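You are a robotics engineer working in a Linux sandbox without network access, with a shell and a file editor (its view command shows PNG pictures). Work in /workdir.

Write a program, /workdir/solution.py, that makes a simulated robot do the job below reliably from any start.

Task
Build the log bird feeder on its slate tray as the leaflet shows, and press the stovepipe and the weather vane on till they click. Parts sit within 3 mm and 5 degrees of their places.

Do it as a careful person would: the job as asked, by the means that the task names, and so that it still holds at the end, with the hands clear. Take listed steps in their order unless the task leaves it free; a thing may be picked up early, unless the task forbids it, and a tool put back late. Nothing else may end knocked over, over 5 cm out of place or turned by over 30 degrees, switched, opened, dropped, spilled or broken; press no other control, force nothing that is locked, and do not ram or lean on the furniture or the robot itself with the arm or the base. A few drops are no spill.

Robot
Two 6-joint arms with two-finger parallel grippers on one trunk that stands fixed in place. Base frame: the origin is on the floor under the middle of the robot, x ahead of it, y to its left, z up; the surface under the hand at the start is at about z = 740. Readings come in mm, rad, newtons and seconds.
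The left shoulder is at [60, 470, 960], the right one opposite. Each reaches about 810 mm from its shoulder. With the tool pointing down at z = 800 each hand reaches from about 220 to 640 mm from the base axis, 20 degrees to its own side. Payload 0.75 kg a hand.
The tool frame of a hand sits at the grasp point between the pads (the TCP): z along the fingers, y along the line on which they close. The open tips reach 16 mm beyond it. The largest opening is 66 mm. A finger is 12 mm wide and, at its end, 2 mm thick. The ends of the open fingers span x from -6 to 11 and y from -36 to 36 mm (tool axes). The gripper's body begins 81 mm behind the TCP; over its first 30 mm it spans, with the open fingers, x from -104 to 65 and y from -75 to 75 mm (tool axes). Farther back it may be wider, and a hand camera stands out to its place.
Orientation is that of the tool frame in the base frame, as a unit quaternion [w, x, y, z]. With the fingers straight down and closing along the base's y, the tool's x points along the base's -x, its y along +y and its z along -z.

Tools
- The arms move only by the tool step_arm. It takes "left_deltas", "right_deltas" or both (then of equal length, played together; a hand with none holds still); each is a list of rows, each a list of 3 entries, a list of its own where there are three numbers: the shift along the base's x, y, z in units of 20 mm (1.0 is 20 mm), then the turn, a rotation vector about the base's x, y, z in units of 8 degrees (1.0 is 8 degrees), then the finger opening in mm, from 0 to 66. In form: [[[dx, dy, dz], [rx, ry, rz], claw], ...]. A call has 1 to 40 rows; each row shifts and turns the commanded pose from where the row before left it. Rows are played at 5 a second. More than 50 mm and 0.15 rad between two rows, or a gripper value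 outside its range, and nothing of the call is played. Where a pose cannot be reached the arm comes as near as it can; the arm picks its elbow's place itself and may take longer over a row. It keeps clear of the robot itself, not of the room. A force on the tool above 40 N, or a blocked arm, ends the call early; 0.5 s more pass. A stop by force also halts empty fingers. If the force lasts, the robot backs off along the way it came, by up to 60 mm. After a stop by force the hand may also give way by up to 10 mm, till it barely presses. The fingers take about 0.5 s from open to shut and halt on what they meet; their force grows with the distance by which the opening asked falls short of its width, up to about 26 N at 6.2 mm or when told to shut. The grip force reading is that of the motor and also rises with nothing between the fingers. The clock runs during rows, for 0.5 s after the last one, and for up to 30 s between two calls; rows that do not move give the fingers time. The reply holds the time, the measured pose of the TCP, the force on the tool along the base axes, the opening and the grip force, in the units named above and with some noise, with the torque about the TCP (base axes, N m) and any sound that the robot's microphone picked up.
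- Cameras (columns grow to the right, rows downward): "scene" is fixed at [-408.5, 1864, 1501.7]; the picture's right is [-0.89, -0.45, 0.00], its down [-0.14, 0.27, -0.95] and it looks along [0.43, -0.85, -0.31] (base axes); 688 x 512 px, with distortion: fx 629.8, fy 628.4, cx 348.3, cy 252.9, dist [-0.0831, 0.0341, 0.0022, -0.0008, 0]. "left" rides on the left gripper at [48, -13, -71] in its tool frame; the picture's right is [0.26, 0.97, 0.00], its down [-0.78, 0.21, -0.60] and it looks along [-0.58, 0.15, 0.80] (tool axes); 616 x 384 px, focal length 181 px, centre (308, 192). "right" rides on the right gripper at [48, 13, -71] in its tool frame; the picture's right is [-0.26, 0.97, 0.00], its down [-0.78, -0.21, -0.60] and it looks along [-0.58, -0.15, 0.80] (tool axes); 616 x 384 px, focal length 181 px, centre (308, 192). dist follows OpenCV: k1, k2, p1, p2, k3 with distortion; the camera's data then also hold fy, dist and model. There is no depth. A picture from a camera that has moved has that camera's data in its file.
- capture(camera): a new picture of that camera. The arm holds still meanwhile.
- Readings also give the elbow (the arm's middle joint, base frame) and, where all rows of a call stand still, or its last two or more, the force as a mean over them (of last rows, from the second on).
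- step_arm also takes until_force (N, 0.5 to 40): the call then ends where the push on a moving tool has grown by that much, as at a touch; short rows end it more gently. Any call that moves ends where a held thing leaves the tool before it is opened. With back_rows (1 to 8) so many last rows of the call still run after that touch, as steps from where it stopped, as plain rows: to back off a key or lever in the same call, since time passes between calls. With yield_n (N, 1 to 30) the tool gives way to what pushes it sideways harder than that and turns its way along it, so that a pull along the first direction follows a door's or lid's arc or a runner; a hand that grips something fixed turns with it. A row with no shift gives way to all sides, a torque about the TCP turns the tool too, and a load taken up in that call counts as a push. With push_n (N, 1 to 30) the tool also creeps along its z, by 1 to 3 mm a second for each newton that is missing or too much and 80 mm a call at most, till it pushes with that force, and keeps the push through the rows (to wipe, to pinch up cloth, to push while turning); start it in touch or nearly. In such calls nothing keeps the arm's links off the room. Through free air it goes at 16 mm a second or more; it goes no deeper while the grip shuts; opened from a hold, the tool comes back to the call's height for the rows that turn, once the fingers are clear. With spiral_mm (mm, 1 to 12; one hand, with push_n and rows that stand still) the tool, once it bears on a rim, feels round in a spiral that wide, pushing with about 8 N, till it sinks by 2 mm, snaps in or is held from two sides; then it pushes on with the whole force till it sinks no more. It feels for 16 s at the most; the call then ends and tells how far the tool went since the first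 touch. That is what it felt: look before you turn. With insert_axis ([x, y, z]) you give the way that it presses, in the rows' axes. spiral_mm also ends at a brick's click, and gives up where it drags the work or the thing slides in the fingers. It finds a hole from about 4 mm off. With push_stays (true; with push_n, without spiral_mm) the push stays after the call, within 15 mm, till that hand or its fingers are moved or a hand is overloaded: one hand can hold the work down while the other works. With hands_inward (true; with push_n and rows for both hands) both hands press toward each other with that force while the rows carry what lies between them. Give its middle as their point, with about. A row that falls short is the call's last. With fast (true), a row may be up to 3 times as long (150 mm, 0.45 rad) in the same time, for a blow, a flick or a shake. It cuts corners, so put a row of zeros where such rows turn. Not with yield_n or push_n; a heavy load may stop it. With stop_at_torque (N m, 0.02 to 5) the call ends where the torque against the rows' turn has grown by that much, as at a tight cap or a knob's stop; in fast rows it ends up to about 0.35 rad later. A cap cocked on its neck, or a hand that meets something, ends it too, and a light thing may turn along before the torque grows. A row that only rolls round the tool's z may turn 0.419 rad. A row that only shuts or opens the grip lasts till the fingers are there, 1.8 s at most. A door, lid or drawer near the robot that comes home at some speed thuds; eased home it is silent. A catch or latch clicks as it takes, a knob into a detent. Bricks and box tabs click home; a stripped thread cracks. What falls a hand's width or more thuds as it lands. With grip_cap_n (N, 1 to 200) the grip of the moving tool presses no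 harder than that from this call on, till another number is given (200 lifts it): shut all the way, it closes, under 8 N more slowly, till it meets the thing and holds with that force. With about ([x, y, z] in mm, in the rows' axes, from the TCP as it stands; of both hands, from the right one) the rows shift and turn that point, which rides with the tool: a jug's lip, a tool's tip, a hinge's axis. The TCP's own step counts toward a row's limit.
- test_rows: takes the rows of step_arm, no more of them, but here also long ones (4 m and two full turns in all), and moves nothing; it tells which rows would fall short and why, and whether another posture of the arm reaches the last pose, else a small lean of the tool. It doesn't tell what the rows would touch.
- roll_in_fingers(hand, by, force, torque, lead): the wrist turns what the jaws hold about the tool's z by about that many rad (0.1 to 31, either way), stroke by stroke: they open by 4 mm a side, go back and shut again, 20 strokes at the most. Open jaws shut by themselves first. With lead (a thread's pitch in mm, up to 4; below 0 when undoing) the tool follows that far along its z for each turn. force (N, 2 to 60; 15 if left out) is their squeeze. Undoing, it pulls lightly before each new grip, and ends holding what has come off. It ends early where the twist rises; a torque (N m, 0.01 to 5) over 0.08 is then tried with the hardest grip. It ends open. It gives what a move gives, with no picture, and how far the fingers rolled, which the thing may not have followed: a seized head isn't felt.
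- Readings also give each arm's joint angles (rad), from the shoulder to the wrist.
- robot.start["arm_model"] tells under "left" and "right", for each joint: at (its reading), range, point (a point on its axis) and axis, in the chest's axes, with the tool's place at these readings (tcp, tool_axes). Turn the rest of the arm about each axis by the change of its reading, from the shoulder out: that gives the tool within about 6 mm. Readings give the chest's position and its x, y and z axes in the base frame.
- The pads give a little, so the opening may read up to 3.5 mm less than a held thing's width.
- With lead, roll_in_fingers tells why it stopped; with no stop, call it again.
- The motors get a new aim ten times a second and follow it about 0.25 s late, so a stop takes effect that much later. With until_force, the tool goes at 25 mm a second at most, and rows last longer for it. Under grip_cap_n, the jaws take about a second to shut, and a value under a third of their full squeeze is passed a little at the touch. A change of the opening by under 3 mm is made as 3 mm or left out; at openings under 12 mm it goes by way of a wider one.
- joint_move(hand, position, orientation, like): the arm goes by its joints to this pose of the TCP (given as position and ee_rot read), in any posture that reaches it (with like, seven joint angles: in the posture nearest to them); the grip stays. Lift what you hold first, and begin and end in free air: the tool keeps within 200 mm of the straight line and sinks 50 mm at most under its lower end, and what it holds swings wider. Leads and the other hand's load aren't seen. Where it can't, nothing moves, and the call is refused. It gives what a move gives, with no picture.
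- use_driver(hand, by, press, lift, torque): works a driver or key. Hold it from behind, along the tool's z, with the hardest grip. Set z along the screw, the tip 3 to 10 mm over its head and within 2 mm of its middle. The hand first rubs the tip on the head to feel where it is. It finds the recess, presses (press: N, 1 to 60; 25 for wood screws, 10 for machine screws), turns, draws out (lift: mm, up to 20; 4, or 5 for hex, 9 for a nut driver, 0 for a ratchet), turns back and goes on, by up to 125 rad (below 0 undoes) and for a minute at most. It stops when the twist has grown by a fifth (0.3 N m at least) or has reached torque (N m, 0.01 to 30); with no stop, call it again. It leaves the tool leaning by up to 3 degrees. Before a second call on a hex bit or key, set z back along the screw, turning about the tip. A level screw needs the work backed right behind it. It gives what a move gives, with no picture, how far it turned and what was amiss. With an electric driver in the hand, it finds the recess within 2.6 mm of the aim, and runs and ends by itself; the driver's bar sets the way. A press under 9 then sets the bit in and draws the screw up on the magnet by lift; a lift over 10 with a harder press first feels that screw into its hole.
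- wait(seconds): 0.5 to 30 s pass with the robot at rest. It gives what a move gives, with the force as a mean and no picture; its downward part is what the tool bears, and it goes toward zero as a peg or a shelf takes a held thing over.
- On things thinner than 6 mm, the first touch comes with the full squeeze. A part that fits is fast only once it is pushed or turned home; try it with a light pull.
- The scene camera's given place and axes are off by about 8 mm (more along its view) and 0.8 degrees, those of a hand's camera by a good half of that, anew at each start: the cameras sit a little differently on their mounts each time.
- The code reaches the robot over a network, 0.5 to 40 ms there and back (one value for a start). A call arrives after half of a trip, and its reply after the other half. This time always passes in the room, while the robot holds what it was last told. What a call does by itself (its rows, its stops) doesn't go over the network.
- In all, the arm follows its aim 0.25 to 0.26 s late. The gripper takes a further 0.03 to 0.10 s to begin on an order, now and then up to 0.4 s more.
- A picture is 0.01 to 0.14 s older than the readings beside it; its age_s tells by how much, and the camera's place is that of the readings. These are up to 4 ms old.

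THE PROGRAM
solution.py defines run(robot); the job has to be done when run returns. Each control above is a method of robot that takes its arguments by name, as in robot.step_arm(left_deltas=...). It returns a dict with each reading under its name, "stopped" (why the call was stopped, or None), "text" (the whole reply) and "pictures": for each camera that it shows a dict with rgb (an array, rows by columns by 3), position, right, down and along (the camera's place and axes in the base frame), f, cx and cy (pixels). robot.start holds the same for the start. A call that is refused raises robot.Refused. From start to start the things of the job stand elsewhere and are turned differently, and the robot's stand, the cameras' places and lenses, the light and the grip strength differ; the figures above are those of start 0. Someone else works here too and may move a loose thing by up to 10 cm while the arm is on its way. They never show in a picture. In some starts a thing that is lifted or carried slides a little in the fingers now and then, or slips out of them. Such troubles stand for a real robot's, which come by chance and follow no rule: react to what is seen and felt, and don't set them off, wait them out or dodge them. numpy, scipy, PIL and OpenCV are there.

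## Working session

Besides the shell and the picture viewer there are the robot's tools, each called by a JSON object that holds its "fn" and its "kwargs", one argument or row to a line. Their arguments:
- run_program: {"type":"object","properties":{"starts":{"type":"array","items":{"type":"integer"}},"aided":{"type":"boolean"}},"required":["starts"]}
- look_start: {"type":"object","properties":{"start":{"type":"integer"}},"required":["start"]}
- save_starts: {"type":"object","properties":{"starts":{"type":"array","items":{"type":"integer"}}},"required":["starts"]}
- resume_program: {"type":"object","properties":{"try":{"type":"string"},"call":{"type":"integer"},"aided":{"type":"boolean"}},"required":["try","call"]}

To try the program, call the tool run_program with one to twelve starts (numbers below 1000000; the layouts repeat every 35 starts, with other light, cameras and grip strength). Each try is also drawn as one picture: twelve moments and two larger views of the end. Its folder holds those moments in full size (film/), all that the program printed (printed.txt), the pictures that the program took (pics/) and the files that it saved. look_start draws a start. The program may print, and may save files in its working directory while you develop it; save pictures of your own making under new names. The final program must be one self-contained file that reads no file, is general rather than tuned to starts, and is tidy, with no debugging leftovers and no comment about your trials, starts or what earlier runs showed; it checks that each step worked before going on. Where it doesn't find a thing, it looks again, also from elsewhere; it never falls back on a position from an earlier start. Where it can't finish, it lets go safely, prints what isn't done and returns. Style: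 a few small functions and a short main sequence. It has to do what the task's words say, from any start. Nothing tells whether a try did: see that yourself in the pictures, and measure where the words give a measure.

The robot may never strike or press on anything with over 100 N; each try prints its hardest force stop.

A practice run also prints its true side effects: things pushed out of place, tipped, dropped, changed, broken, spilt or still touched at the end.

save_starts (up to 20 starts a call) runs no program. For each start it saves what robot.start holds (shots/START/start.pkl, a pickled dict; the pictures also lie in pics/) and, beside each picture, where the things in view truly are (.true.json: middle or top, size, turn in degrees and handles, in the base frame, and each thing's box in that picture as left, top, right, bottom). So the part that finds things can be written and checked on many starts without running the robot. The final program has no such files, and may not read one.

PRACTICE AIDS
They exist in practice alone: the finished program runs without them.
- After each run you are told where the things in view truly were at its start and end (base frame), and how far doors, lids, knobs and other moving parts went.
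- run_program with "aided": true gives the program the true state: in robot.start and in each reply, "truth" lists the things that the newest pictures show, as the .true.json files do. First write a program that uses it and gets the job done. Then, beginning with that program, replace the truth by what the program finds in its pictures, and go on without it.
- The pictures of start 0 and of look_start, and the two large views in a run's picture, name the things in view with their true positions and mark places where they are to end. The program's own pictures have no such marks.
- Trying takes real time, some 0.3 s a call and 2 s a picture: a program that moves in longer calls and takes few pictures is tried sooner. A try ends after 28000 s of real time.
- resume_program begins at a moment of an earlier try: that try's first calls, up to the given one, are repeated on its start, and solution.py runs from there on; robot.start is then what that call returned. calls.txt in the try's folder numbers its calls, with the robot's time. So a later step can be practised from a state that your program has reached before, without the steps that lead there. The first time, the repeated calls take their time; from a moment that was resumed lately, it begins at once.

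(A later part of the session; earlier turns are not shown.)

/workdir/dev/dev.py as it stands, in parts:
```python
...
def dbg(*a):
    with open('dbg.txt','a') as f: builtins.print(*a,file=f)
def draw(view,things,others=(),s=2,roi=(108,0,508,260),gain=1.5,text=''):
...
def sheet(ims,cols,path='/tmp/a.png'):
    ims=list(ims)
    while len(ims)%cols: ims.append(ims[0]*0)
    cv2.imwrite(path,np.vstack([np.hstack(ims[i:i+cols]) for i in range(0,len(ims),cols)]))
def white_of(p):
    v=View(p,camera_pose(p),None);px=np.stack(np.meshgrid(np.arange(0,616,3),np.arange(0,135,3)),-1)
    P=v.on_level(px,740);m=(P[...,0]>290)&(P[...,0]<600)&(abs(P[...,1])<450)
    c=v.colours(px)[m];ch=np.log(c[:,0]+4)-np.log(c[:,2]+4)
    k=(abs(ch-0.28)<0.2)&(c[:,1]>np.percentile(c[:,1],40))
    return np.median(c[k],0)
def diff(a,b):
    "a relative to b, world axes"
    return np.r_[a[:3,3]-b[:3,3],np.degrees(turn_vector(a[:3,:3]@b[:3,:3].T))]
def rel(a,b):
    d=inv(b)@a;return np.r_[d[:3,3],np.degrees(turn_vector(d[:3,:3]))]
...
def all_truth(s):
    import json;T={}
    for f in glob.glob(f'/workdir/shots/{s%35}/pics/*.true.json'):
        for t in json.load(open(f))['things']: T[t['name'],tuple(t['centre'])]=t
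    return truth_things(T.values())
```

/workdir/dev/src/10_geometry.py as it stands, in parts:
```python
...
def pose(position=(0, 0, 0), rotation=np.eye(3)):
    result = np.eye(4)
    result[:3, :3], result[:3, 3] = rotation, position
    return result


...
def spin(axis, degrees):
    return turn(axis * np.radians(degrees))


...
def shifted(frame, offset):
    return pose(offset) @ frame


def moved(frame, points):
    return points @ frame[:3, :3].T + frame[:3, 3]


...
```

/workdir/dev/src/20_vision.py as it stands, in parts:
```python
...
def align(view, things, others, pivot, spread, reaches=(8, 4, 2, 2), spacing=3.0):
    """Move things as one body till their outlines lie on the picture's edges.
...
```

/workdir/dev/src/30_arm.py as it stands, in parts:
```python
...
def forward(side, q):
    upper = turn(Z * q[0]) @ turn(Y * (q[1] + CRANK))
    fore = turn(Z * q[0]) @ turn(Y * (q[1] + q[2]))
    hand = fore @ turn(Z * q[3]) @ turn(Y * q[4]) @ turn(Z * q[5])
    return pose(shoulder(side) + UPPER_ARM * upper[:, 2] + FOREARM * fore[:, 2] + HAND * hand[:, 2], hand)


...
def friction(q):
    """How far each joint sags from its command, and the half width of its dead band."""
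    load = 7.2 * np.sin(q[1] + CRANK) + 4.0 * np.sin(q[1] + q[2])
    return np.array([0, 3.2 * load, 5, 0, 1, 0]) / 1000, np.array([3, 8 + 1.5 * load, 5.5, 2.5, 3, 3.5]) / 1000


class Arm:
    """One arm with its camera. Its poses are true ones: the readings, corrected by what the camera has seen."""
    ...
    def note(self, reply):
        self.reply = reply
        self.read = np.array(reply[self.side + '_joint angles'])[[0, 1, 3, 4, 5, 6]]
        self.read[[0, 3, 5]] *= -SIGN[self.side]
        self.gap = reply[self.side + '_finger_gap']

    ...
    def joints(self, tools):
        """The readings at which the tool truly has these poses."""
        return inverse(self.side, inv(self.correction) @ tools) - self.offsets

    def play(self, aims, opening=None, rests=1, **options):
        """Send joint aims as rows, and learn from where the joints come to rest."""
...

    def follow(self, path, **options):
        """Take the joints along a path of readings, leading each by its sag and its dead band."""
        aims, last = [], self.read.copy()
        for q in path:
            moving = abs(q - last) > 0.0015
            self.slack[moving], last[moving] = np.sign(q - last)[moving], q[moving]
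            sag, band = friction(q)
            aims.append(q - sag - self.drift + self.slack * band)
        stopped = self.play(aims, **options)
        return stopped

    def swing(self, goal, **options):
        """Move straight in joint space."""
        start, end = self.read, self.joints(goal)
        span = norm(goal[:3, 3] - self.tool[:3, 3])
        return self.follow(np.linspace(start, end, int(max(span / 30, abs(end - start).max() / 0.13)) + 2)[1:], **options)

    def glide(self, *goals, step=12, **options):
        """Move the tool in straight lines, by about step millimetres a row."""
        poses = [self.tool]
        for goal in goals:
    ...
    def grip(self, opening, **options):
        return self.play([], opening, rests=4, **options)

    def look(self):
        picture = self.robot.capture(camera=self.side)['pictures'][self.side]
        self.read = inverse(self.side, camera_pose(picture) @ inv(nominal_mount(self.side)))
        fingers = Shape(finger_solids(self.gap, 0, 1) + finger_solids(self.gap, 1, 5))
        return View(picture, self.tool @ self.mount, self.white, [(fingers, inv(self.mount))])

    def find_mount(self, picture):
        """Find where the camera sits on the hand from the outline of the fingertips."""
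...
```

```bash
cd /workdir; cut -c1-200 runs/012_start0/dbg.txt
```

```text
True
trial 0 0 0
   swing None [-0.6  -1.33  2.85  0.02 -0.46  0.05] q [ -6  -5  -2   8   3 -11] [1.7, -3.8, 4.4] 44.9 0.1 []
  seen 0.9975083121260925 [319.6   79.99 750.88] 107.62706270479363
   glide None [ 1.27 -1.96  4.   -0.09 -0.44  0.31] q [ -2  -5  -6   7   6 -12] [1.8, -2.5, 3.3] 44.9 0.0 []
  before 1.0 [ 1.89  0.26 -4.76  0.58 -0.56 -0.45]
   glide None [ 0.37  0.26  1.8   0.17 -0.05  0.1 ] q [ 0 -2 -3  3  7 -3] [-0.9, 1.2, -7.2] 22.6 25.9 []
  held 0.9961863988800401 [ 1.59  0.07 -4.07  1.15 -0.46 -0.41] gap 22.6
  later 0.9883756534420663 [ 1.59  0.07 -4.06  1.18 -0.47 -0.4 ]
   glide None [ 0.76 -1.83  3.94  0.3  -0.12  0.12] q [ -3  -2 -14   6  19  -8] [0.9, -2.0, 3.2] 22.6 25.9 []
   glide None [ 1.68  0.66  2.39  0.52 -0.32 -0.04] q [ 0  0 -8 11 13 -6] [-2.0, 1.6, -6.3] 44.4 0.0 []
trial 30 0 0
   swing None [ 1.26 -1.12  2.72  0.14 -0.34  0.07] q [ -3  -5  -6  44   1 -45] [6.5, -7.5, -5.6] 44.4 0.0 []
  seen 1.0 [322.44  76.82 751.26] 109.36330824876838
   glide None [-0.22  1.71  1.15  0.85 -0.09  0.28] q [  -4   -7    0  126   -5 -129] [-4.8, 6.7, 5.9] 44.4 0.1 []
  before 1.0 [-1.8   0.21 -1.1   0.4   0.69 -0.36]
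   glide None [-0.96 -0.94  1.22  0.27 -0.18  0.19] q [ -7  -3  -2  44   0 -51] [0.2, -0.5, -6.0] 22.6 26.0 []
  held 0.9955017049283976 [-1.51  0.15 -1.17  1.62  1.08 -0.26] gap 22.6
  later 0.9955224677510154 [-1.49  0.15 -1.17  1.63  1.13 -0.22]
   glide None [-0.59 -0.87  2.99  0.46 -0.27  0.04] q [  -7   -8   -3  128   -1 -131] [1.8, -0.6, 2.3] 22.6 26.0 []
   glide None [ 0.32 -1.23  2.49  0.39 -0.14  0.27] q [ -6  -5  -8  72   4 -79] [5.3, -7.6, -6.3] 44.4 0.1 []
trial 0 20 0
   swing None [ 0.45  1.29  3.19  0.34 -0.6   0.02] q [ -2 -10   4  12   0  -9] [-9.8, 10.3, 1.0] 44.4 0.0 []
  seen 0.9838074274502621 [322.05  77.74 750.41] 109.4090350148409
   glide None [ 0.84 -0.71  4.18  0.29 -0.57 -0.1 ] q [ -4  -9  -3  13   5 -12] [2.5, -2.4, 4.2] 44.4 0.0 []
  before 0.8408176154459016 [ 1.06  0.31 -4.44  1.1  -0.28 -0.27]
   glide None [ 1.26 -0.52  4.41  0.22 -0.64 -0.02] q [ -3  -8  -5  12   5 -11] [1.8, -1.1, -5.7] 25.2 25.9 []
  held 0.9799920318872307 [ 1.21  1.58 -4.03  0.18 -0.08 -0.02] gap 25.2
  later 0.9751660938571463 [ 1.21  1.59 -4.03 -0.1  -0.11 -0.04]
   glide None [ 1.53 -0.67  4.    0.2  -0.67 -0.19] q [-3 -8 -4 13  4 -9] [2.3, -3.8, 2.9] 24.9 25.9 []
   glide None [ 0.24 -0.38  3.59  0.55 -0.58 -0.04] q [ -5  -6  -5  15   7 -15] [-1.3, 0.6, -5.7] 44.9 0.0 []
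trial 0 -20 0
   swing None [-0.28 -2.17  4.28 -0.1  -0.31  0.45] q [ -4  -3 -11   1  14  -9] [4.5, -10.5, -4.1] 44.9 0.0 []
  seen 0.9918379565517793 [324.76  77.75 750.83] 110.2495197410366
   glide None [-0.51 -1.14  3.55  0.27 -0.08 -0.01] q [-3 -4 -7 -2 15  3] [-4.6, 8.4, 3.4] 44.9 0.1 []
  before 1.0 [ 0.42 -1.2  -3.81  0.37  0.21 -0.18]
   glide None [ 0.54 -0.34  1.46  0.2  -0.02  0.25] q [ 0  1 -8 -1 11  0] [-0.4, 1.3, -6.3] 24.9 25.8 []
  held 0.9513682973763761 [ 0.52 -1.41 -3.8  -2.63  0.19 -0.23] gap 24.9
  later 0.9689351380851547 [ 0.52 -1.41 -3.8  -2.77  0.22 -0.23]
   glide None [ 0.69 -1.74  3.    0.02 -0.24  0.05] q [-2 -2 -8  2 10 -1] [1.7, -3.2, 4.1] 24.9 26.1 []
   glide None [-0.57 -0.66  3.41  0.01 -0.05  0.38] q [-2 -4 -6 -2 12 -4] [4.6, -8.9, -5.3] 44.9 0.1 []
trial 20 -35 0
   swing None [ 0.71 -2.03  4.18  0.09  0.04  0.22] q [  0  -6 -12 -26  10  28] [3.3, -10.5, -6.8] 44.9 0.2 []
  seen 1.0 [324.41  73.28 751.61] 110.30443457768213
   glide None [-2.86 -1.91  8.81  0.08 -0.2   0.11] q [-10 -21   0 -36  15  33] [-14.1, 17.5, 20.1] 44.1 0.0 []
  before 0.9896713822601197 [ 0.8  -3.65 -9.94  0.37 -0.14 -0.22]
   glide None [ 1.16 -0.79  2.12 -0.05 -0.07  0.6 ] q [  0   0  -9 -13  10   7] [5.1, -9.5, -6.9] 24.6 26.0 []
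  held 0.9548722700024449 [ 1.24 -4.69 -6.44 -0.6   0.14  0.36] gap 24.6
  later 0.9505003307858434 [ 1.15 -4.78 -6.49  1.2  -0.07  0.47]
   glide None [ 0.98  3.2   0.27  0.82 -0.02  0.75] q [  1   0  -3 -26  15  23] [-1.7, 6.1, 4.4] 24.6 26.2 []
   glide None [ 0.42 -2.47  3.31  0.08 -0.18  0.23] q [ -3  -2 -13 -17  12  17] [3.3, -10.0, -5.9] 44.7 0.1 []
trial 20 0 35
   swing None [ 0.48  0.04  2.82  0.5  -0.3   0.12] q [ -4  -6  -6  32  12 -33] [6.2, -8.3, -4.4] 44.7 0.0 []
  seen 1.0 [323.41  76.   750.82] 110.6128024231392
   glide None [-2.    0.07  2.63  0.5  -0.11 -0.14] q [ -7  -9   1  41  10 -43] [-4.7, 6.5, 5.2] 44.7 0.0 []
  before 1.0 [-0.66 -1.7  -2.38  0.65  0.46 -0.01]
   glide None [-0.66  0.29  1.36  0.36 -0.08  0.16] q [ -4  -4  -1  20   8 -23] [-0.2, 2.6, -8.6] 22.0 25.8 []
  held 0.9946048175820611 [-0.8  -0.3  -1.85  2.19  1.18  0.58] gap 22.0
  later 0.9953279240348542 [-0.82 -0.28 -1.85  2.32  1.16  0.53]
   glide None [-0.88 -1.78  1.75  0.4   0.05 -0.07] q [ -6  -2  -9  24  15 -28] [0.3, -0.7, 3.6] 22.0 26.5 []
   glide None [ 1.4  -2.48  2.87  0.19 -0.5  -0.18] q [ -5  -2 -11  26   8 -24] [6.0, -8.8, -5.8] 44.9 0.0 []
time: 152.6
left_position: [302.6, 133.7, 822.6]
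left_ee_rot: [0.1, 0.808, -0.563, 0.143]
left_force: [5.6, -9.5, -3.2]
left_ft_torque: [0.21, 0.17, -0.03]
left_finger_gap: 44.9
left_finger_force: 0.0
left_joint angles: [0.892, 0.297, 0.0, 2.094, 0.271, 0.429, 2.588]
left_elbow: [151.0, 357.2, 1230.0]
right_position: [345.7, -73.2, 1001.3]
right_ee_rot: [-0.005, -0.001, 1.0, -0.007]
right_force: [0.2, -0.3, -0.3]
right_ft_torque: [0.0, -0.03, 0.02]
right_finger_gap: 66.1
right_finger_force: 0.0
right_joint angles: [0.946, 0.483, 0.0, 1.077, 0.0, 1.599, 0.944]
right_elbow: [171.9, -314.0, 1197.8]
chest position: [-0.0, 0.1, 959.9]
chest axes: [[1.0, 0.0, 0.0], [0.0, 1.0, 0.0], [0.0, 0.0, 1.0]]
[-0.5   2.13 -1.43 -0.18  0.43 -0.05]
   glide None [-0.78  0.73 -0.66 -0.08 -0.1  -0.24] q [ 0 -2  6 -3 -6  8] [-1.2, 1.3, -7.2] 44.9 0.1 []
   glide None [-0.74 -0.22  1.6  -0.17 -0.29 -0.36] q [-2 -6  4  0 -3  5] [1.2, -1.6, 5.0] 44.9 0.1 []
   glide None [ 0.47  1.82 -1.81  0.3  -0.04  0.05] q [ 2  2  3  6 -2 -2] [-1.2, 1.1, -8.1] 44.9 0.0 []
   glide None [ 1.51 -1.76  1.48 -0.12 -0.09  0.11] q [ 0  1 -8  3  4 -5] [2.4, -2.7, 4.4] 44.9 0.1 []
```

View /workdir/runs/012_start0/a.png

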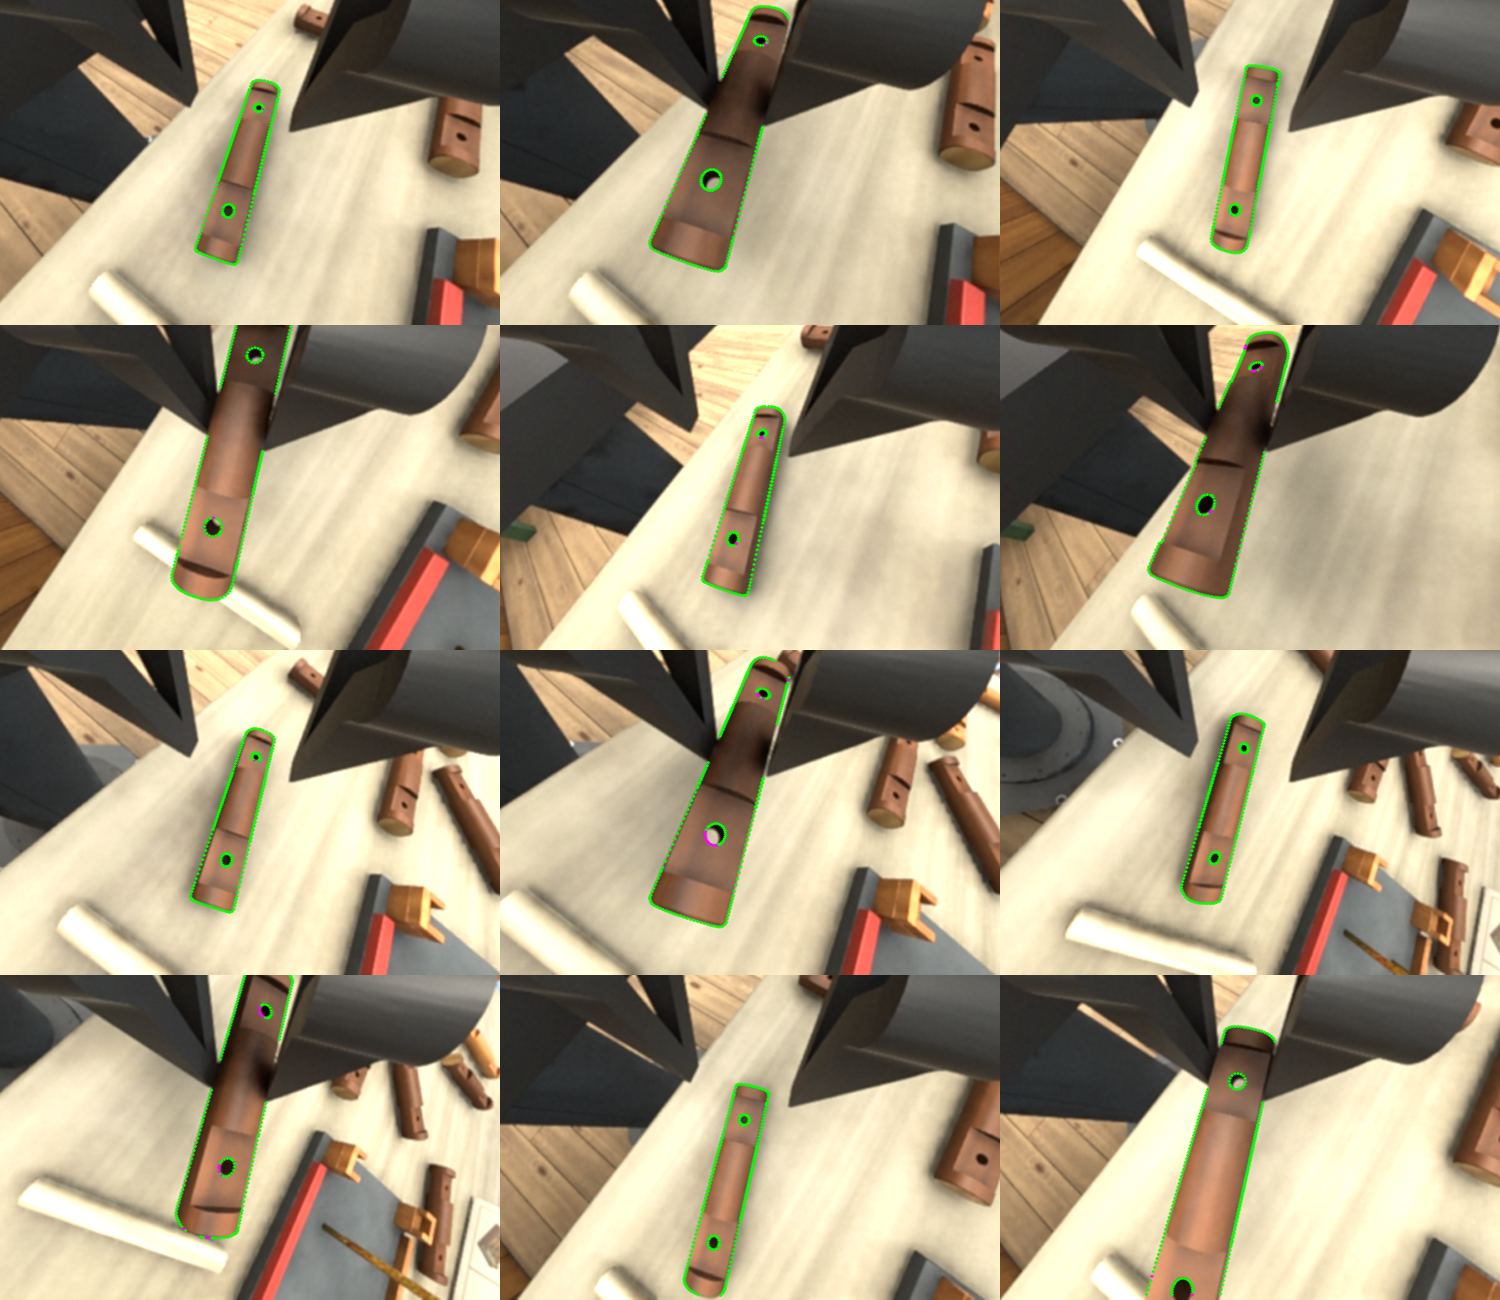

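```bash
cd /workdir/dev; python - <<'EOF'
s=open('src/30_arm.py').read()
s=s.replace('''        stopped = self.play(aims, **options)
        return stopped
''','''        stopped = self.play(aims, **options)
        if learn and not stopped:
            self.drift += learn * (self.read - path[-1]).clip(-0.02, 0.02)
        return stopped

    def reset(self):
        """Make the robot's commanded pose known again; for use in free air."""
        self.aim, self.drift = self.read - friction(self.read)[0], np.zeros(6)
        tool = forward(self.side, self.aim)
        self.note(self.robot.joint_move(hand=self.side, position=tool[:3, 3].tolist(),
                                        orientation=np.roll(Rotation.from_matrix(tool[:3, :3]).as_quat(), 1).tolist()))
''').replace("def follow(self, path, **options):","def follow(self, path, learn=0.0, **options):").replace("8 + 1.5 * load","10 + 1.5 * load")
open('src/30_arm.py','w').write(s)
EOF
cat > ../solution.py <<'EOF'
import sys; sys.path.insert(0,'/workdir/dev')
from dev import *
def grasp(s,pitch,roll,flip=0,depth=7):
    R=spin(Z,flip)@spin(X,roll)@spin(Y,pitch)@DOWNWARD
    return pose(np.array([s,0,0])+spin(Z,flip)@spin(X,roll)@(-Z*depth)-R@[4,0,16],R)
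def run(robot):
    A=Arm(robot,'left');A.white=white_of(robot.start['pictures']['left']);dbg(A.find_mount(robot.start['pictures']['left']));A.reset()
    A.offsets=np.radians([-0.28,0.36,-0.49,1.38,0.56,-1.6]);ims=[]
    T=all_truth(0);things=[(SHAPES[n],f) for n,f in T];TR=pose([505,0,754]);tray=(SHAPES['tray'],TR)
    i=[k for k,(n,f) in enumerate(T) if abs(f[0,3]-319)<2 and abs(f[1,3]-80)<2][0];sh,F=things.pop(i)
    if F[1,0]<0: F=F@pose(rotation=spin(Z,180))
    def go(kind,*g,**kw):
        st=getattr(A,kind)(*g,**kw);dbg('  ',kind,st,diff(A.tool,g[-1]),'q',np.round((A.read-A.joints(g[-1]))*1000).astype(int),A.reply['left_force'],[k for k in A.reply if 'sound' in k or 'reach' in k])
    G=grasp(0,20,15,depth=6);go('swing',shifted(F@G@pose((0,0,-50)),(0,0,15)),opening=40,rests=2)
    v=A.look();m,f=align(v,[(sh,F)],things,F,(5,5,2,.5,.5,3),(12,8,4,2,2));F=m@F
    go('glide',F@G,rests=2);A.grip(0);H=inv(G);go('glide',shifted(A.tool,(0,0,140)))
    P=TR@pose([0,45,93.3+6],spin(Z,180));dbg(np.degrees(A.joints(P@G)))
    go('swing',shifted(P,(0,0,25))@G,rests=2)
    def see(wide=False,pic=False):
        nonlocal H
        v=A.look();W=A.tool@H;m,f=align(v,[(sh,W)],things+[tray],W,(3,3,3,4,4,3),(8,4,2,2) if wide else (4,2,2));H=inv(A.tool)@m@W
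        m2,f2=align(v,[tray],things+[(sh,m@W)],A.tool,(3,3,3,.5,.5,.5),(12,8,4,2,2) if wide else (4,2,2));A.correction=inv(m2)@A.correction;v.camera=A.tool@A.mount
        holes=moved(inv(P)@A.tool@H,np.array([[35,0,0],[-35,0,0]]))-[[35,0,0],[-35,0,0]]
        dbg('      see',round(f,2),round(f2,2),'holes',holes.ravel(),'H',rel(H,inv(G)),'corr',diff(A.tool,m2@A.tool)[:3])
        if pic: ims.append(draw(v,[(sh,A.tool@H),tray],things,s=1.25))
        return holes
    see(True,True)
    for n,off in enumerate([(0,0),(0,0),(0,0),(1.5,0),(0,1.5),(-2.5,0),(0,-2.5),(0,3.5)]):
        dbg('trial',off)
        for k in range(4):
            go('glide',P@pose((*off,7))@inv(H),learn=0.7,step=6,rests=2);h=see()
            if abs(h[:,:2]-off).max()<0.7: break
        go('glide',P@pose((*off,-14))@inv(H),step=3,rests=2);h=see(pic=n in(0,5,6,7))
        if h[:,2].max()<-8 and n<2:
            go('glide',P@pose((0,0,-72))@inv(H),step=6,rests=2);see(True,True)
        go('glide',P@pose((0,0,25))@inv(H),step=8,rests=2);see(True)
    sheet(ims,3,'a.png')
EOF
```

```text
(no output)
```

{"fn": "run_program", "kwargs": {
  "starts": [0]
}}

```text
start 0: the program ran to its end; ended at 108 s after 101 calls; force stops 0; side effects: feeder log11 is still touched; picture: runs/013_start0/film.png
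truly, at the start (base frame, mm): birch perch middle [348.0, -11.0, 746.0], turned -175.0 degrees; birch perch middle [645.0, -123.0, 746.0], turned -91.0 degrees; long log middle [316.0, 353.0, 752.0], turned -72.0 degrees; long log middle [388.0, 350.0, 752.0], turned -94.0 degrees; short log middle [340.0, 234.0, 752.0], turned 178.0 degrees; short log middle [319.0, 80.0, 752.0], turned 108.0 degrees; long log middle [437.0, 363.0, 752.0], turned -95.0 degrees; long log middle [491.0, 365.0, 752.0], turned -92.0 degrees; short log middle [436.0, 204.0, 752.0], turned -90.0 degrees; short log middle [518.0, 217.0, 752.0], turned -47.0 degrees; long log middle [562.0, 489.0, 752.0], turned -159.0 degrees; long log middle [657.0, 404.0, 752.0], turned -3.0 degrees; short log middle [647.0, 322.0, 752.0], turned -179.0 degrees; short log middle [634.0, 120.0, 752.0], turned 101.0 degrees; red gable middle [504.0, -202.0, 789.0], turned -83.0 degrees; green gable middle [593.0, -194.0, 789.0], turned -91.0 degrees
truly, at the end (base frame, mm): birch perch middle [348.0, -11.0, 746.0], turned -175.0 degrees; birch perch middle [645.0, -123.0, 746.0], turned -91.0 degrees; long log middle [316.0, 353.0, 752.0], turned -72.0 degrees; long log middle [388.0, 350.0, 752.0], turned -94.0 degrees; short log middle [340.0, 234.0, 752.0], turned 178.0 degrees; short log middle [506.0, 45.0, 881.0], turned 180.0 degrees; long log middle [437.0, 363.0, 752.0], turned -95.0 degrees; long log middle [491.0, 365.0, 752.0], turned -92.0 degrees; short log middle [436.0, 204.0, 752.0], turned -90.0 degrees; short log middle [518.0, 217.0, 752.0], turned -47.0 degrees; long log middle [562.0, 489.0, 752.0], turned -159.0 degrees; long log middle [657.0, 404.0, 752.0], turned -3.0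 degrees; short log middle [647.0, 322.0, 752.0], turned -179.0 degrees; short log middle [634.0, 120.0, 752.0], turned 101.0 degrees; red gable middle [504.0, -202.0, 789.0], turned -83.0 degrees; green gable middle [593.0, -194.0, 789.0], turned -91.0 degrees
```

```bash
cd /workdir; sed -e 's/  */ /g; s/\[ /[/g' runs/013_start0/dbg.txt | awk '/see/{print substr($0,1,125);next} /glide/{sub(/.* q /,"   q ");print;next} {print}'
```

```text
True
 swing None [1.54 0.17 -0.63 0.12 -0.21 0.04] q [1 3 -3 5 -2 -2] [1.8, -1.3, 4.2] []
   q [2 -5 0 4 4 2] [-8.0, 10.8, 11.3] []
   q [-3 -3 4 8 -1 -11] [0.1, 1.5, -7.0] []
[-45.26 41.04 69.29 4.56 44.92 130.15]
 swing None [0.31 1.87 -2.34 0.36 0.22 -0.21] q [3 3 1 -2 3 8] [-12.3, 12.0, 0.3] []
 see 0.98 0.86 holes [1.69 0.89 21.36 1.7 1. 21.69] H [0.3 0.27 -0.65 1.85 -0.1 0.05] corr [-1.14 -1.08 -0.49]
trial (0, 0)
   q [2 1 3 0 -1 4] [-12.0, 13.4, -0.2] []
 see 0.98 0.86 holes [0.77 -0.79 5.17 0.77 -0.79 5.53] H [0.36 0.22 -0.64 3.35 0.04 0.12] corr [-0.18 0.79 -0.46]
   q [0 -2 6 2 -3 -2] [-11.9, 13.5, -0.6] []
 see 0.96 0.87 holes [1.31 0.5 5.97 1.31 0.33 6.34] H [0.39 0.2 -0.62 4.3 0.09 0.14] corr [-0.1 0.03 -0.09]
   q [2 -1 2 -5 2 4] [-12.0, 14.1, -0.6] []
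 see 0.96 0.86 holes [1.14 0.62 6.72 1.15 0.62 6.54] H [0.37 0.2 -0.64 4.54 0.06 0.13] corr [0.02 -0.02 -0. ]
   q [-2 1 0 2 -3 1] [-10.6, 12.1, -0.3] []
 see 0.97 0.83 holes [1.18 2.18 6.94 1.18 2.43 7.22] H [0.4 0.19 -0.62 4.62 0.1 0.16] corr [0.08 -0.36 0.13]
   q [-2 -12 -12 1 7 -5] [2.5, -4.0, 14.2] []
 see 0.99 0.87 holes [-0.15 4. -0.32 -0.14 3.29 0.25] H [0.19 -0.41 2.01 15.42 -0.18 0.53] corr [-0.62 0.61 0.02]
   q [-1 3 -4 -4 4 -2] [-15.6, 16.5, -3.0] []
 see 0.98 0.86 holes [1.03 2.77 24.73 1.03 2.55 24.8 ] H [0.34 -0.43 2.1 16.73 0.06 0.58] corr [1.11 -0.6 0.21]
trial (0, 0)
   q [0 -2 5 -3 -7 -4] [-0.6, 2.3, 2.4] []
 see 0.99 0.87 holes [1.29 1.85 7.51 1.29 1.54 7.45] H [0.31 -0.42 2.09 16.37 0. 0.55] corr [-0.33 0.2 0.28]
   q [-1 -6 -1 6 0 -2] [16.6, -19.7, -0.6] []
 see 0.99 0.87 holes [-0.07 1.85 10.89 -0.07 1.68 11.48] H [0.32 -0.41 2.09 16.55 0.03 0.55] corr [0.08 -0.41 -0.19]
   q [1 -1 10 -3 -5 0] [0.9, -1.0, 2.9] []
 see 0.98 0.87 holes [1.65 0.01 5.61 1.65 -0.06 5.22] H [0.29 -0.41 2.1 15.94 -0.07 0.55] corr [-0.19 0.1 0.46]
   q [-1 -2 -4 -1 5 3] [13.5, -14.9, -2.1] []
 see 0.98 0.88 holes [0.97 1.61 9.45 0.98 1.64 9.77] H [0.32 -0.43 2.09 16.13 0.03 0.54] corr [0.11 -0. -0.43]
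   q [0 -11 -13 1 13 -2] [1.7, -6.1, 18.3] []
 see 0.99 0.9 holes [-0.44 1.74 -2.34 -0.43 1.43 -1.5 ] H [0.34 -0.46 2.18 16.14 0.12 0.39] corr [-0.49 0.36 0.59]
   q [0 4 -10 0 8 -6] [-1.6, 1.3, -7.0] []
 see 0.98 0.86 holes [-0.11 1.47 24.62 -0.11 0.85 24.86] H [0.42 -0.46 2.22 16.74 0.32 0.39] corr [0.74 -0.29 -0.68]
trial (0, 0)
   q [2 6 -8 2 2 -12] [4.0, -4.7, 4.8] []
 see 0.99 0.88 holes [-1.21 1.08 6.64 -1.2 -0.04 6.68] H [0.38 -0.44 2.19 16.22 0.21 0.37] corr [-0.36 -0.2 0.41]
   q [0 7 -22 -4 15 10] [14.4, -17.4, -1.7] []
 see 0.99 0.88 holes [-0.02 2.27 9.16 -0.02 2.37 9.11] H [0.41 -0.46 2.22 16.83 0.31 0.38] corr [0.08 0.11 -0.32]
   q [2 -8 12 1 -9 -4] [17.5, -19.1, -0.5] []
 see 0.99 0.88 holes [-0.57 0.18 8.68 -0.57 -0.27 8.9 ] H [0.33 -0.44 2.18 15.77 0.1 0.35] corr [0.09 -0.17 0.02]
   q [1 12 -9 0 3 -2] [5.3, -6.3, 3.8] []
 see 0.99 0.93 holes [0.57 1.18 -17.09 0.57 0.97 -17.57] H [0.24 -0.44 2.17 15.68 -0.05 0.29] corr [-0.17 0.49 0.51]
   q [0 2 4 -5 2 0] [-1.0, 2.0, -6.4] []
 see 0.99 0.87 holes [1.42 0.88 22.59 1.42 0.65 22.79] H [0.39 -0.44 2.18 16.38 0.25 0.35] corr [0.2 -0.26 -0.73]
trial (1.5, 0)
   q [0 1 -2 1 -3 -4] [4.5, -4.2, 4.4] []
 see 1.0 0.87 holes [1.92 1.71 7.22 1.92 1.38 7.31] H [0.39 -0.46 2.19 16.21 0.26 0.35] corr [-0.03 0.24 0.63]
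   q [0 -3 4 -5 2 5] [12.3, -15.1, -3.2] []
 see 0.99 0.87 holes [3.62 1.52 7.86 3.62 1.62 7.77] H [0.4 -0.45 2.21 16.59 0.28 0.37] corr [-0.07 -0.27 -0.31]
   q [0 -4 13 0 -5 1] [-9.7, 12.7, 0.0] []
 see 0.99 0.91 holes [3.53 -0.3 4.96 3.53 -0.27 4.7 ] H [0.38 -0.44 2.19 16.29 0.24 0.36] corr [-0.11 0.05 0.22]
   q [-1 -5 1 1 -1 -1] [6.8, -7.8, -3.6] []
 see 0.98 0.88 holes [2.39 1.49 9.11 2.39 1.51 9.47] H [0.4 -0.46 2.21 16.67 0.29 0.36] corr [0.07 -0.07 -0.09]
   q [1 13 -18 5 8 -3] [3.5, -1.8, 4.8] []
 see 0.98 0.92 holes [0.25 0.91 -15.85 0.25 0.55 -15.65] H [0.31 -0.45 2.25 16.91 0.37 0.3 ] corr [-0.23 0.57 0. ]
   q [1 9 -16 3 11 -6] [-1.4, 1.9, -7.0] []
 see 1.0 0.85 holes [-0.65 1.78 23.55 -0.64 1.05 23.91] H [0.37 -0.44 2.22 16.88 0.49 0.31] corr [0.49 -0.89 -0.45]
trial (0, 1.5)
   q [1 -5 -18 0 13 -2] [13.8, -15.5, 1.5] []
 see 1.0 0.87 holes [-0.57 3.73 15.63 -0.56 3.09 16.31] H [0.39 -0.44 2.21 16.7 0.53 0.31] corr [-0.22 0.21 0. ]
   q [-1 -4 3 2 -6 -4] [14.2, -16.5, -0.1] []
 see 1.0 0.88 holes [0.67 3.16 7.99 0.67 2.98 8.28] H [0.37 -0.45 2.22 16.56 0.5 0.3 ] corr [-0.01 0.18 0.26]
   q [-1 -1 0 -3 0 5] [-0.8, 1.7, -3.2] []
 see 1.0 0.9 holes [1.63 3.6 7.92 1.63 3.87 8.04] H [0.39 -0.46 2.22 16.47 0.55 0.32] corr [-0.3 -0.31 0.28]
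   q [0 -1 0 0 0 5] [7.2, -8.6, -1.1] []
 see 1.0 0.88 holes [0.57 2.64 8.21 0.57 2.91 8.13] H [0.36 -0.45 2.21 16.43 0.46 0.3 ] corr [0.06 0.19 -0.19]
   q [-1 -10 -5 16 6 -8] [-1.2, 0.2, 19.9] []
 see 0.97 0.89 holes [-0.44 1.92 -2.32 -0.44 1.69 -1.74] H [1.66 -1.12 5. 15.46 -0.16 0.01] corr [-0.46 0.16 0.38]
   q [-3 27 -19 2 13 0] [-0.4, -0.9, -6.4] []
 see 0.96 0.87 holes [1.27 1.92 14.73 1.27 1.66 14.39] H [1.79 -1.14 5.11 16.15 0.15 0.07] corr [0.72 -0.39 -0.26]
trial (-2.5, 0)
   q [-3 -3 2 0 -5 -1] [11.9, -14.3, 0.2] []
 see 0.97 0.89 holes [-0.96 2.32 8.44 -0.96 2.36 8.79] H [1.78 -1.14 5.1 15.89 0.14 0.07] corr [-0.25 0.12 -0.11]
   q [-2 -3 -3 3 7 -2] [-9.7, 11.6, -3.9] []
 see 0.97 0.87 holes [-1.33 1.23 9.46 -1.33 1.04 9.75] H [1.79 -1.13 5.1 16.01 0.16 0.08] corr [0.1 0.06 -0.02]
   q [2 14 0 -4 -2 2] [-6.0, 3.9, 7.8] []
 see 0.97 0.89 holes [-0.89 -0.35 -1.86 -0.88 -0.56 -1.07] H [1.92 -1.17 5.23 15.81 1.48 0.29] corr [-0.22 0.34 0.19]
   q [-3 16 3 3 -2 -4] [-16.7, 17.5, -0.1] []
 see 0.96 0.9 holes [-0.38 0.75 -3.31 -0.38 0.56 -3.43] H [1.93 -1.18 5.25 16.07 1.78 0.35] corr [0.24 -0.1 -0.08]
   q [-1 11 -17 -1 18 -4] [2.3, -4.6, 7.0] []
 see 0.96 0.92 holes [-0.45 0.83 -15.71 -0.45 0.57 -15.54] H [2.14 -1.27 5.4 16.64 2.46 0.22] corr [-0.32 0.3 0.19]
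   q [3 5 -10 0 9 0] [-0.8, -0.9, -6.6] []
 see 0.95 0.85 holes [-0.29 0.88 24.61 -0.29 0.41 24.72] H [2.11 -1.25 5.34 16.88 2.39 0.18] corr [0.25 -0.75 -0.45]
trial (0, -2.5)
   q [0 -2 -6 -1 -1 -8] [17.4, -19.1, -1.3] []
 see 0.96 0.88 holes [0. -0.41 9.31 0.01 -1.08 9.41] H [2.02 -1.22 5.29 16.21 2.25 0.16] corr [-0.03 0.31 0.09]
   q [-1 7 -7 3 5 -1] [17.8, -19.5, -1.5] []
 see 0.95 0.88 holes [0.47 -1.43 5.77 0.47 -1.64 5.68] H [2.03 -1.2 5.3 16.33 2.24 0.18] corr [-0.08 -0.06 -0.01]
   q [1 5 -8 0 5 3] [13.9, -16.8, -1.8] []
 see 0.95 0.88 holes [-0.02 -2.03 6.33 -0.01 -2.18 6.29] H [2.01 -1.19 5.29 16.04 2.21 0.2 ] corr [-0.15 -0.2 0. ]
   q [-2 -1 -1 -2 0 -2] [4.1, -5.2, 5.2] []
 see 0.97 0.91 holes [1.18 -0.36 -13.16 1.19 -0.53 -12.34] H [1.95 -1.16 5.29 15.41 2.92 0.26] corr [-0.19 0.62 0.33]
   q [-1 -5 3 0 3 -3] [-3.0, 3.8, -6.0] []
 see 0.96 0.85 holes [0.55 1.62 27.09 0.55 1.3 27.78] H [2.09 -1.25 5.34 15.55 3.19 0.41] corr [1.2 -1.23 -0.48]
trial (0, 3.5)
   q [3 -4 18 -3 -8 -5] [-7.6, 9.1, 0.1] []
 see 0.95 0.89 holes [1.82 1.91 4.29 1.82 1.37 3.84] H [2.07 -1.25 5.34 15.78 3.16 0.38] corr [-0.52 0.41 0.64]
   q [3 -3 9 0 -4 0] [-15.5, 18.1, -1.9] []
 see 0.94 0.89 holes [-0.46 2.54 6.61 -0.46 2.21 6.71] H [2.14 -1.26 5.4 16.73 3.27 0.39] corr [0.17 -0.13 -0.34]
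   q [-4 5 -9 2 7 6] [-15.9, 19.0, -1.1] []
 see 0.95 0.89 holes [2.36 6.47 7.01 2.36 6.96 7.14] H [2.11 -1.26 5.37 16.28 3.22 0.39] corr [0.14 0.13 0.05]
   q [-1 -5 -2 -2 -4 -6] [17.7, -19.7, -1.2] []
 see 0.96 0.88 holes [0.76 6.23 10.28 0.76 5.84 10.7 ] H [2.09 -1.25 5.35 15.76 3.18 0.41] corr [-0.1 0.15 -0.36]
   q [-2 -11 -13 7 5 -1] [8.1, -11.3, 17.3] []
 see 0.95 0.88 holes [-0.53 7.82 -1.21 -0.52 7.22 -0.39] H [2.26 -1.22 6.06 14.33 2.67 0.92] corr [-0.68 -0. 0.46]
   q [0 -1 -5 2 4 3] [16.6, -19.4, -1.1] []
 see 0.92 0.85 holes [-0.95 1.01 26.06 -0.95 1.14 26.6 ] H [2.24 -1.19 6.06 14.23 2.81 0.92] corr [0.93 -0.22 -0.41]
```

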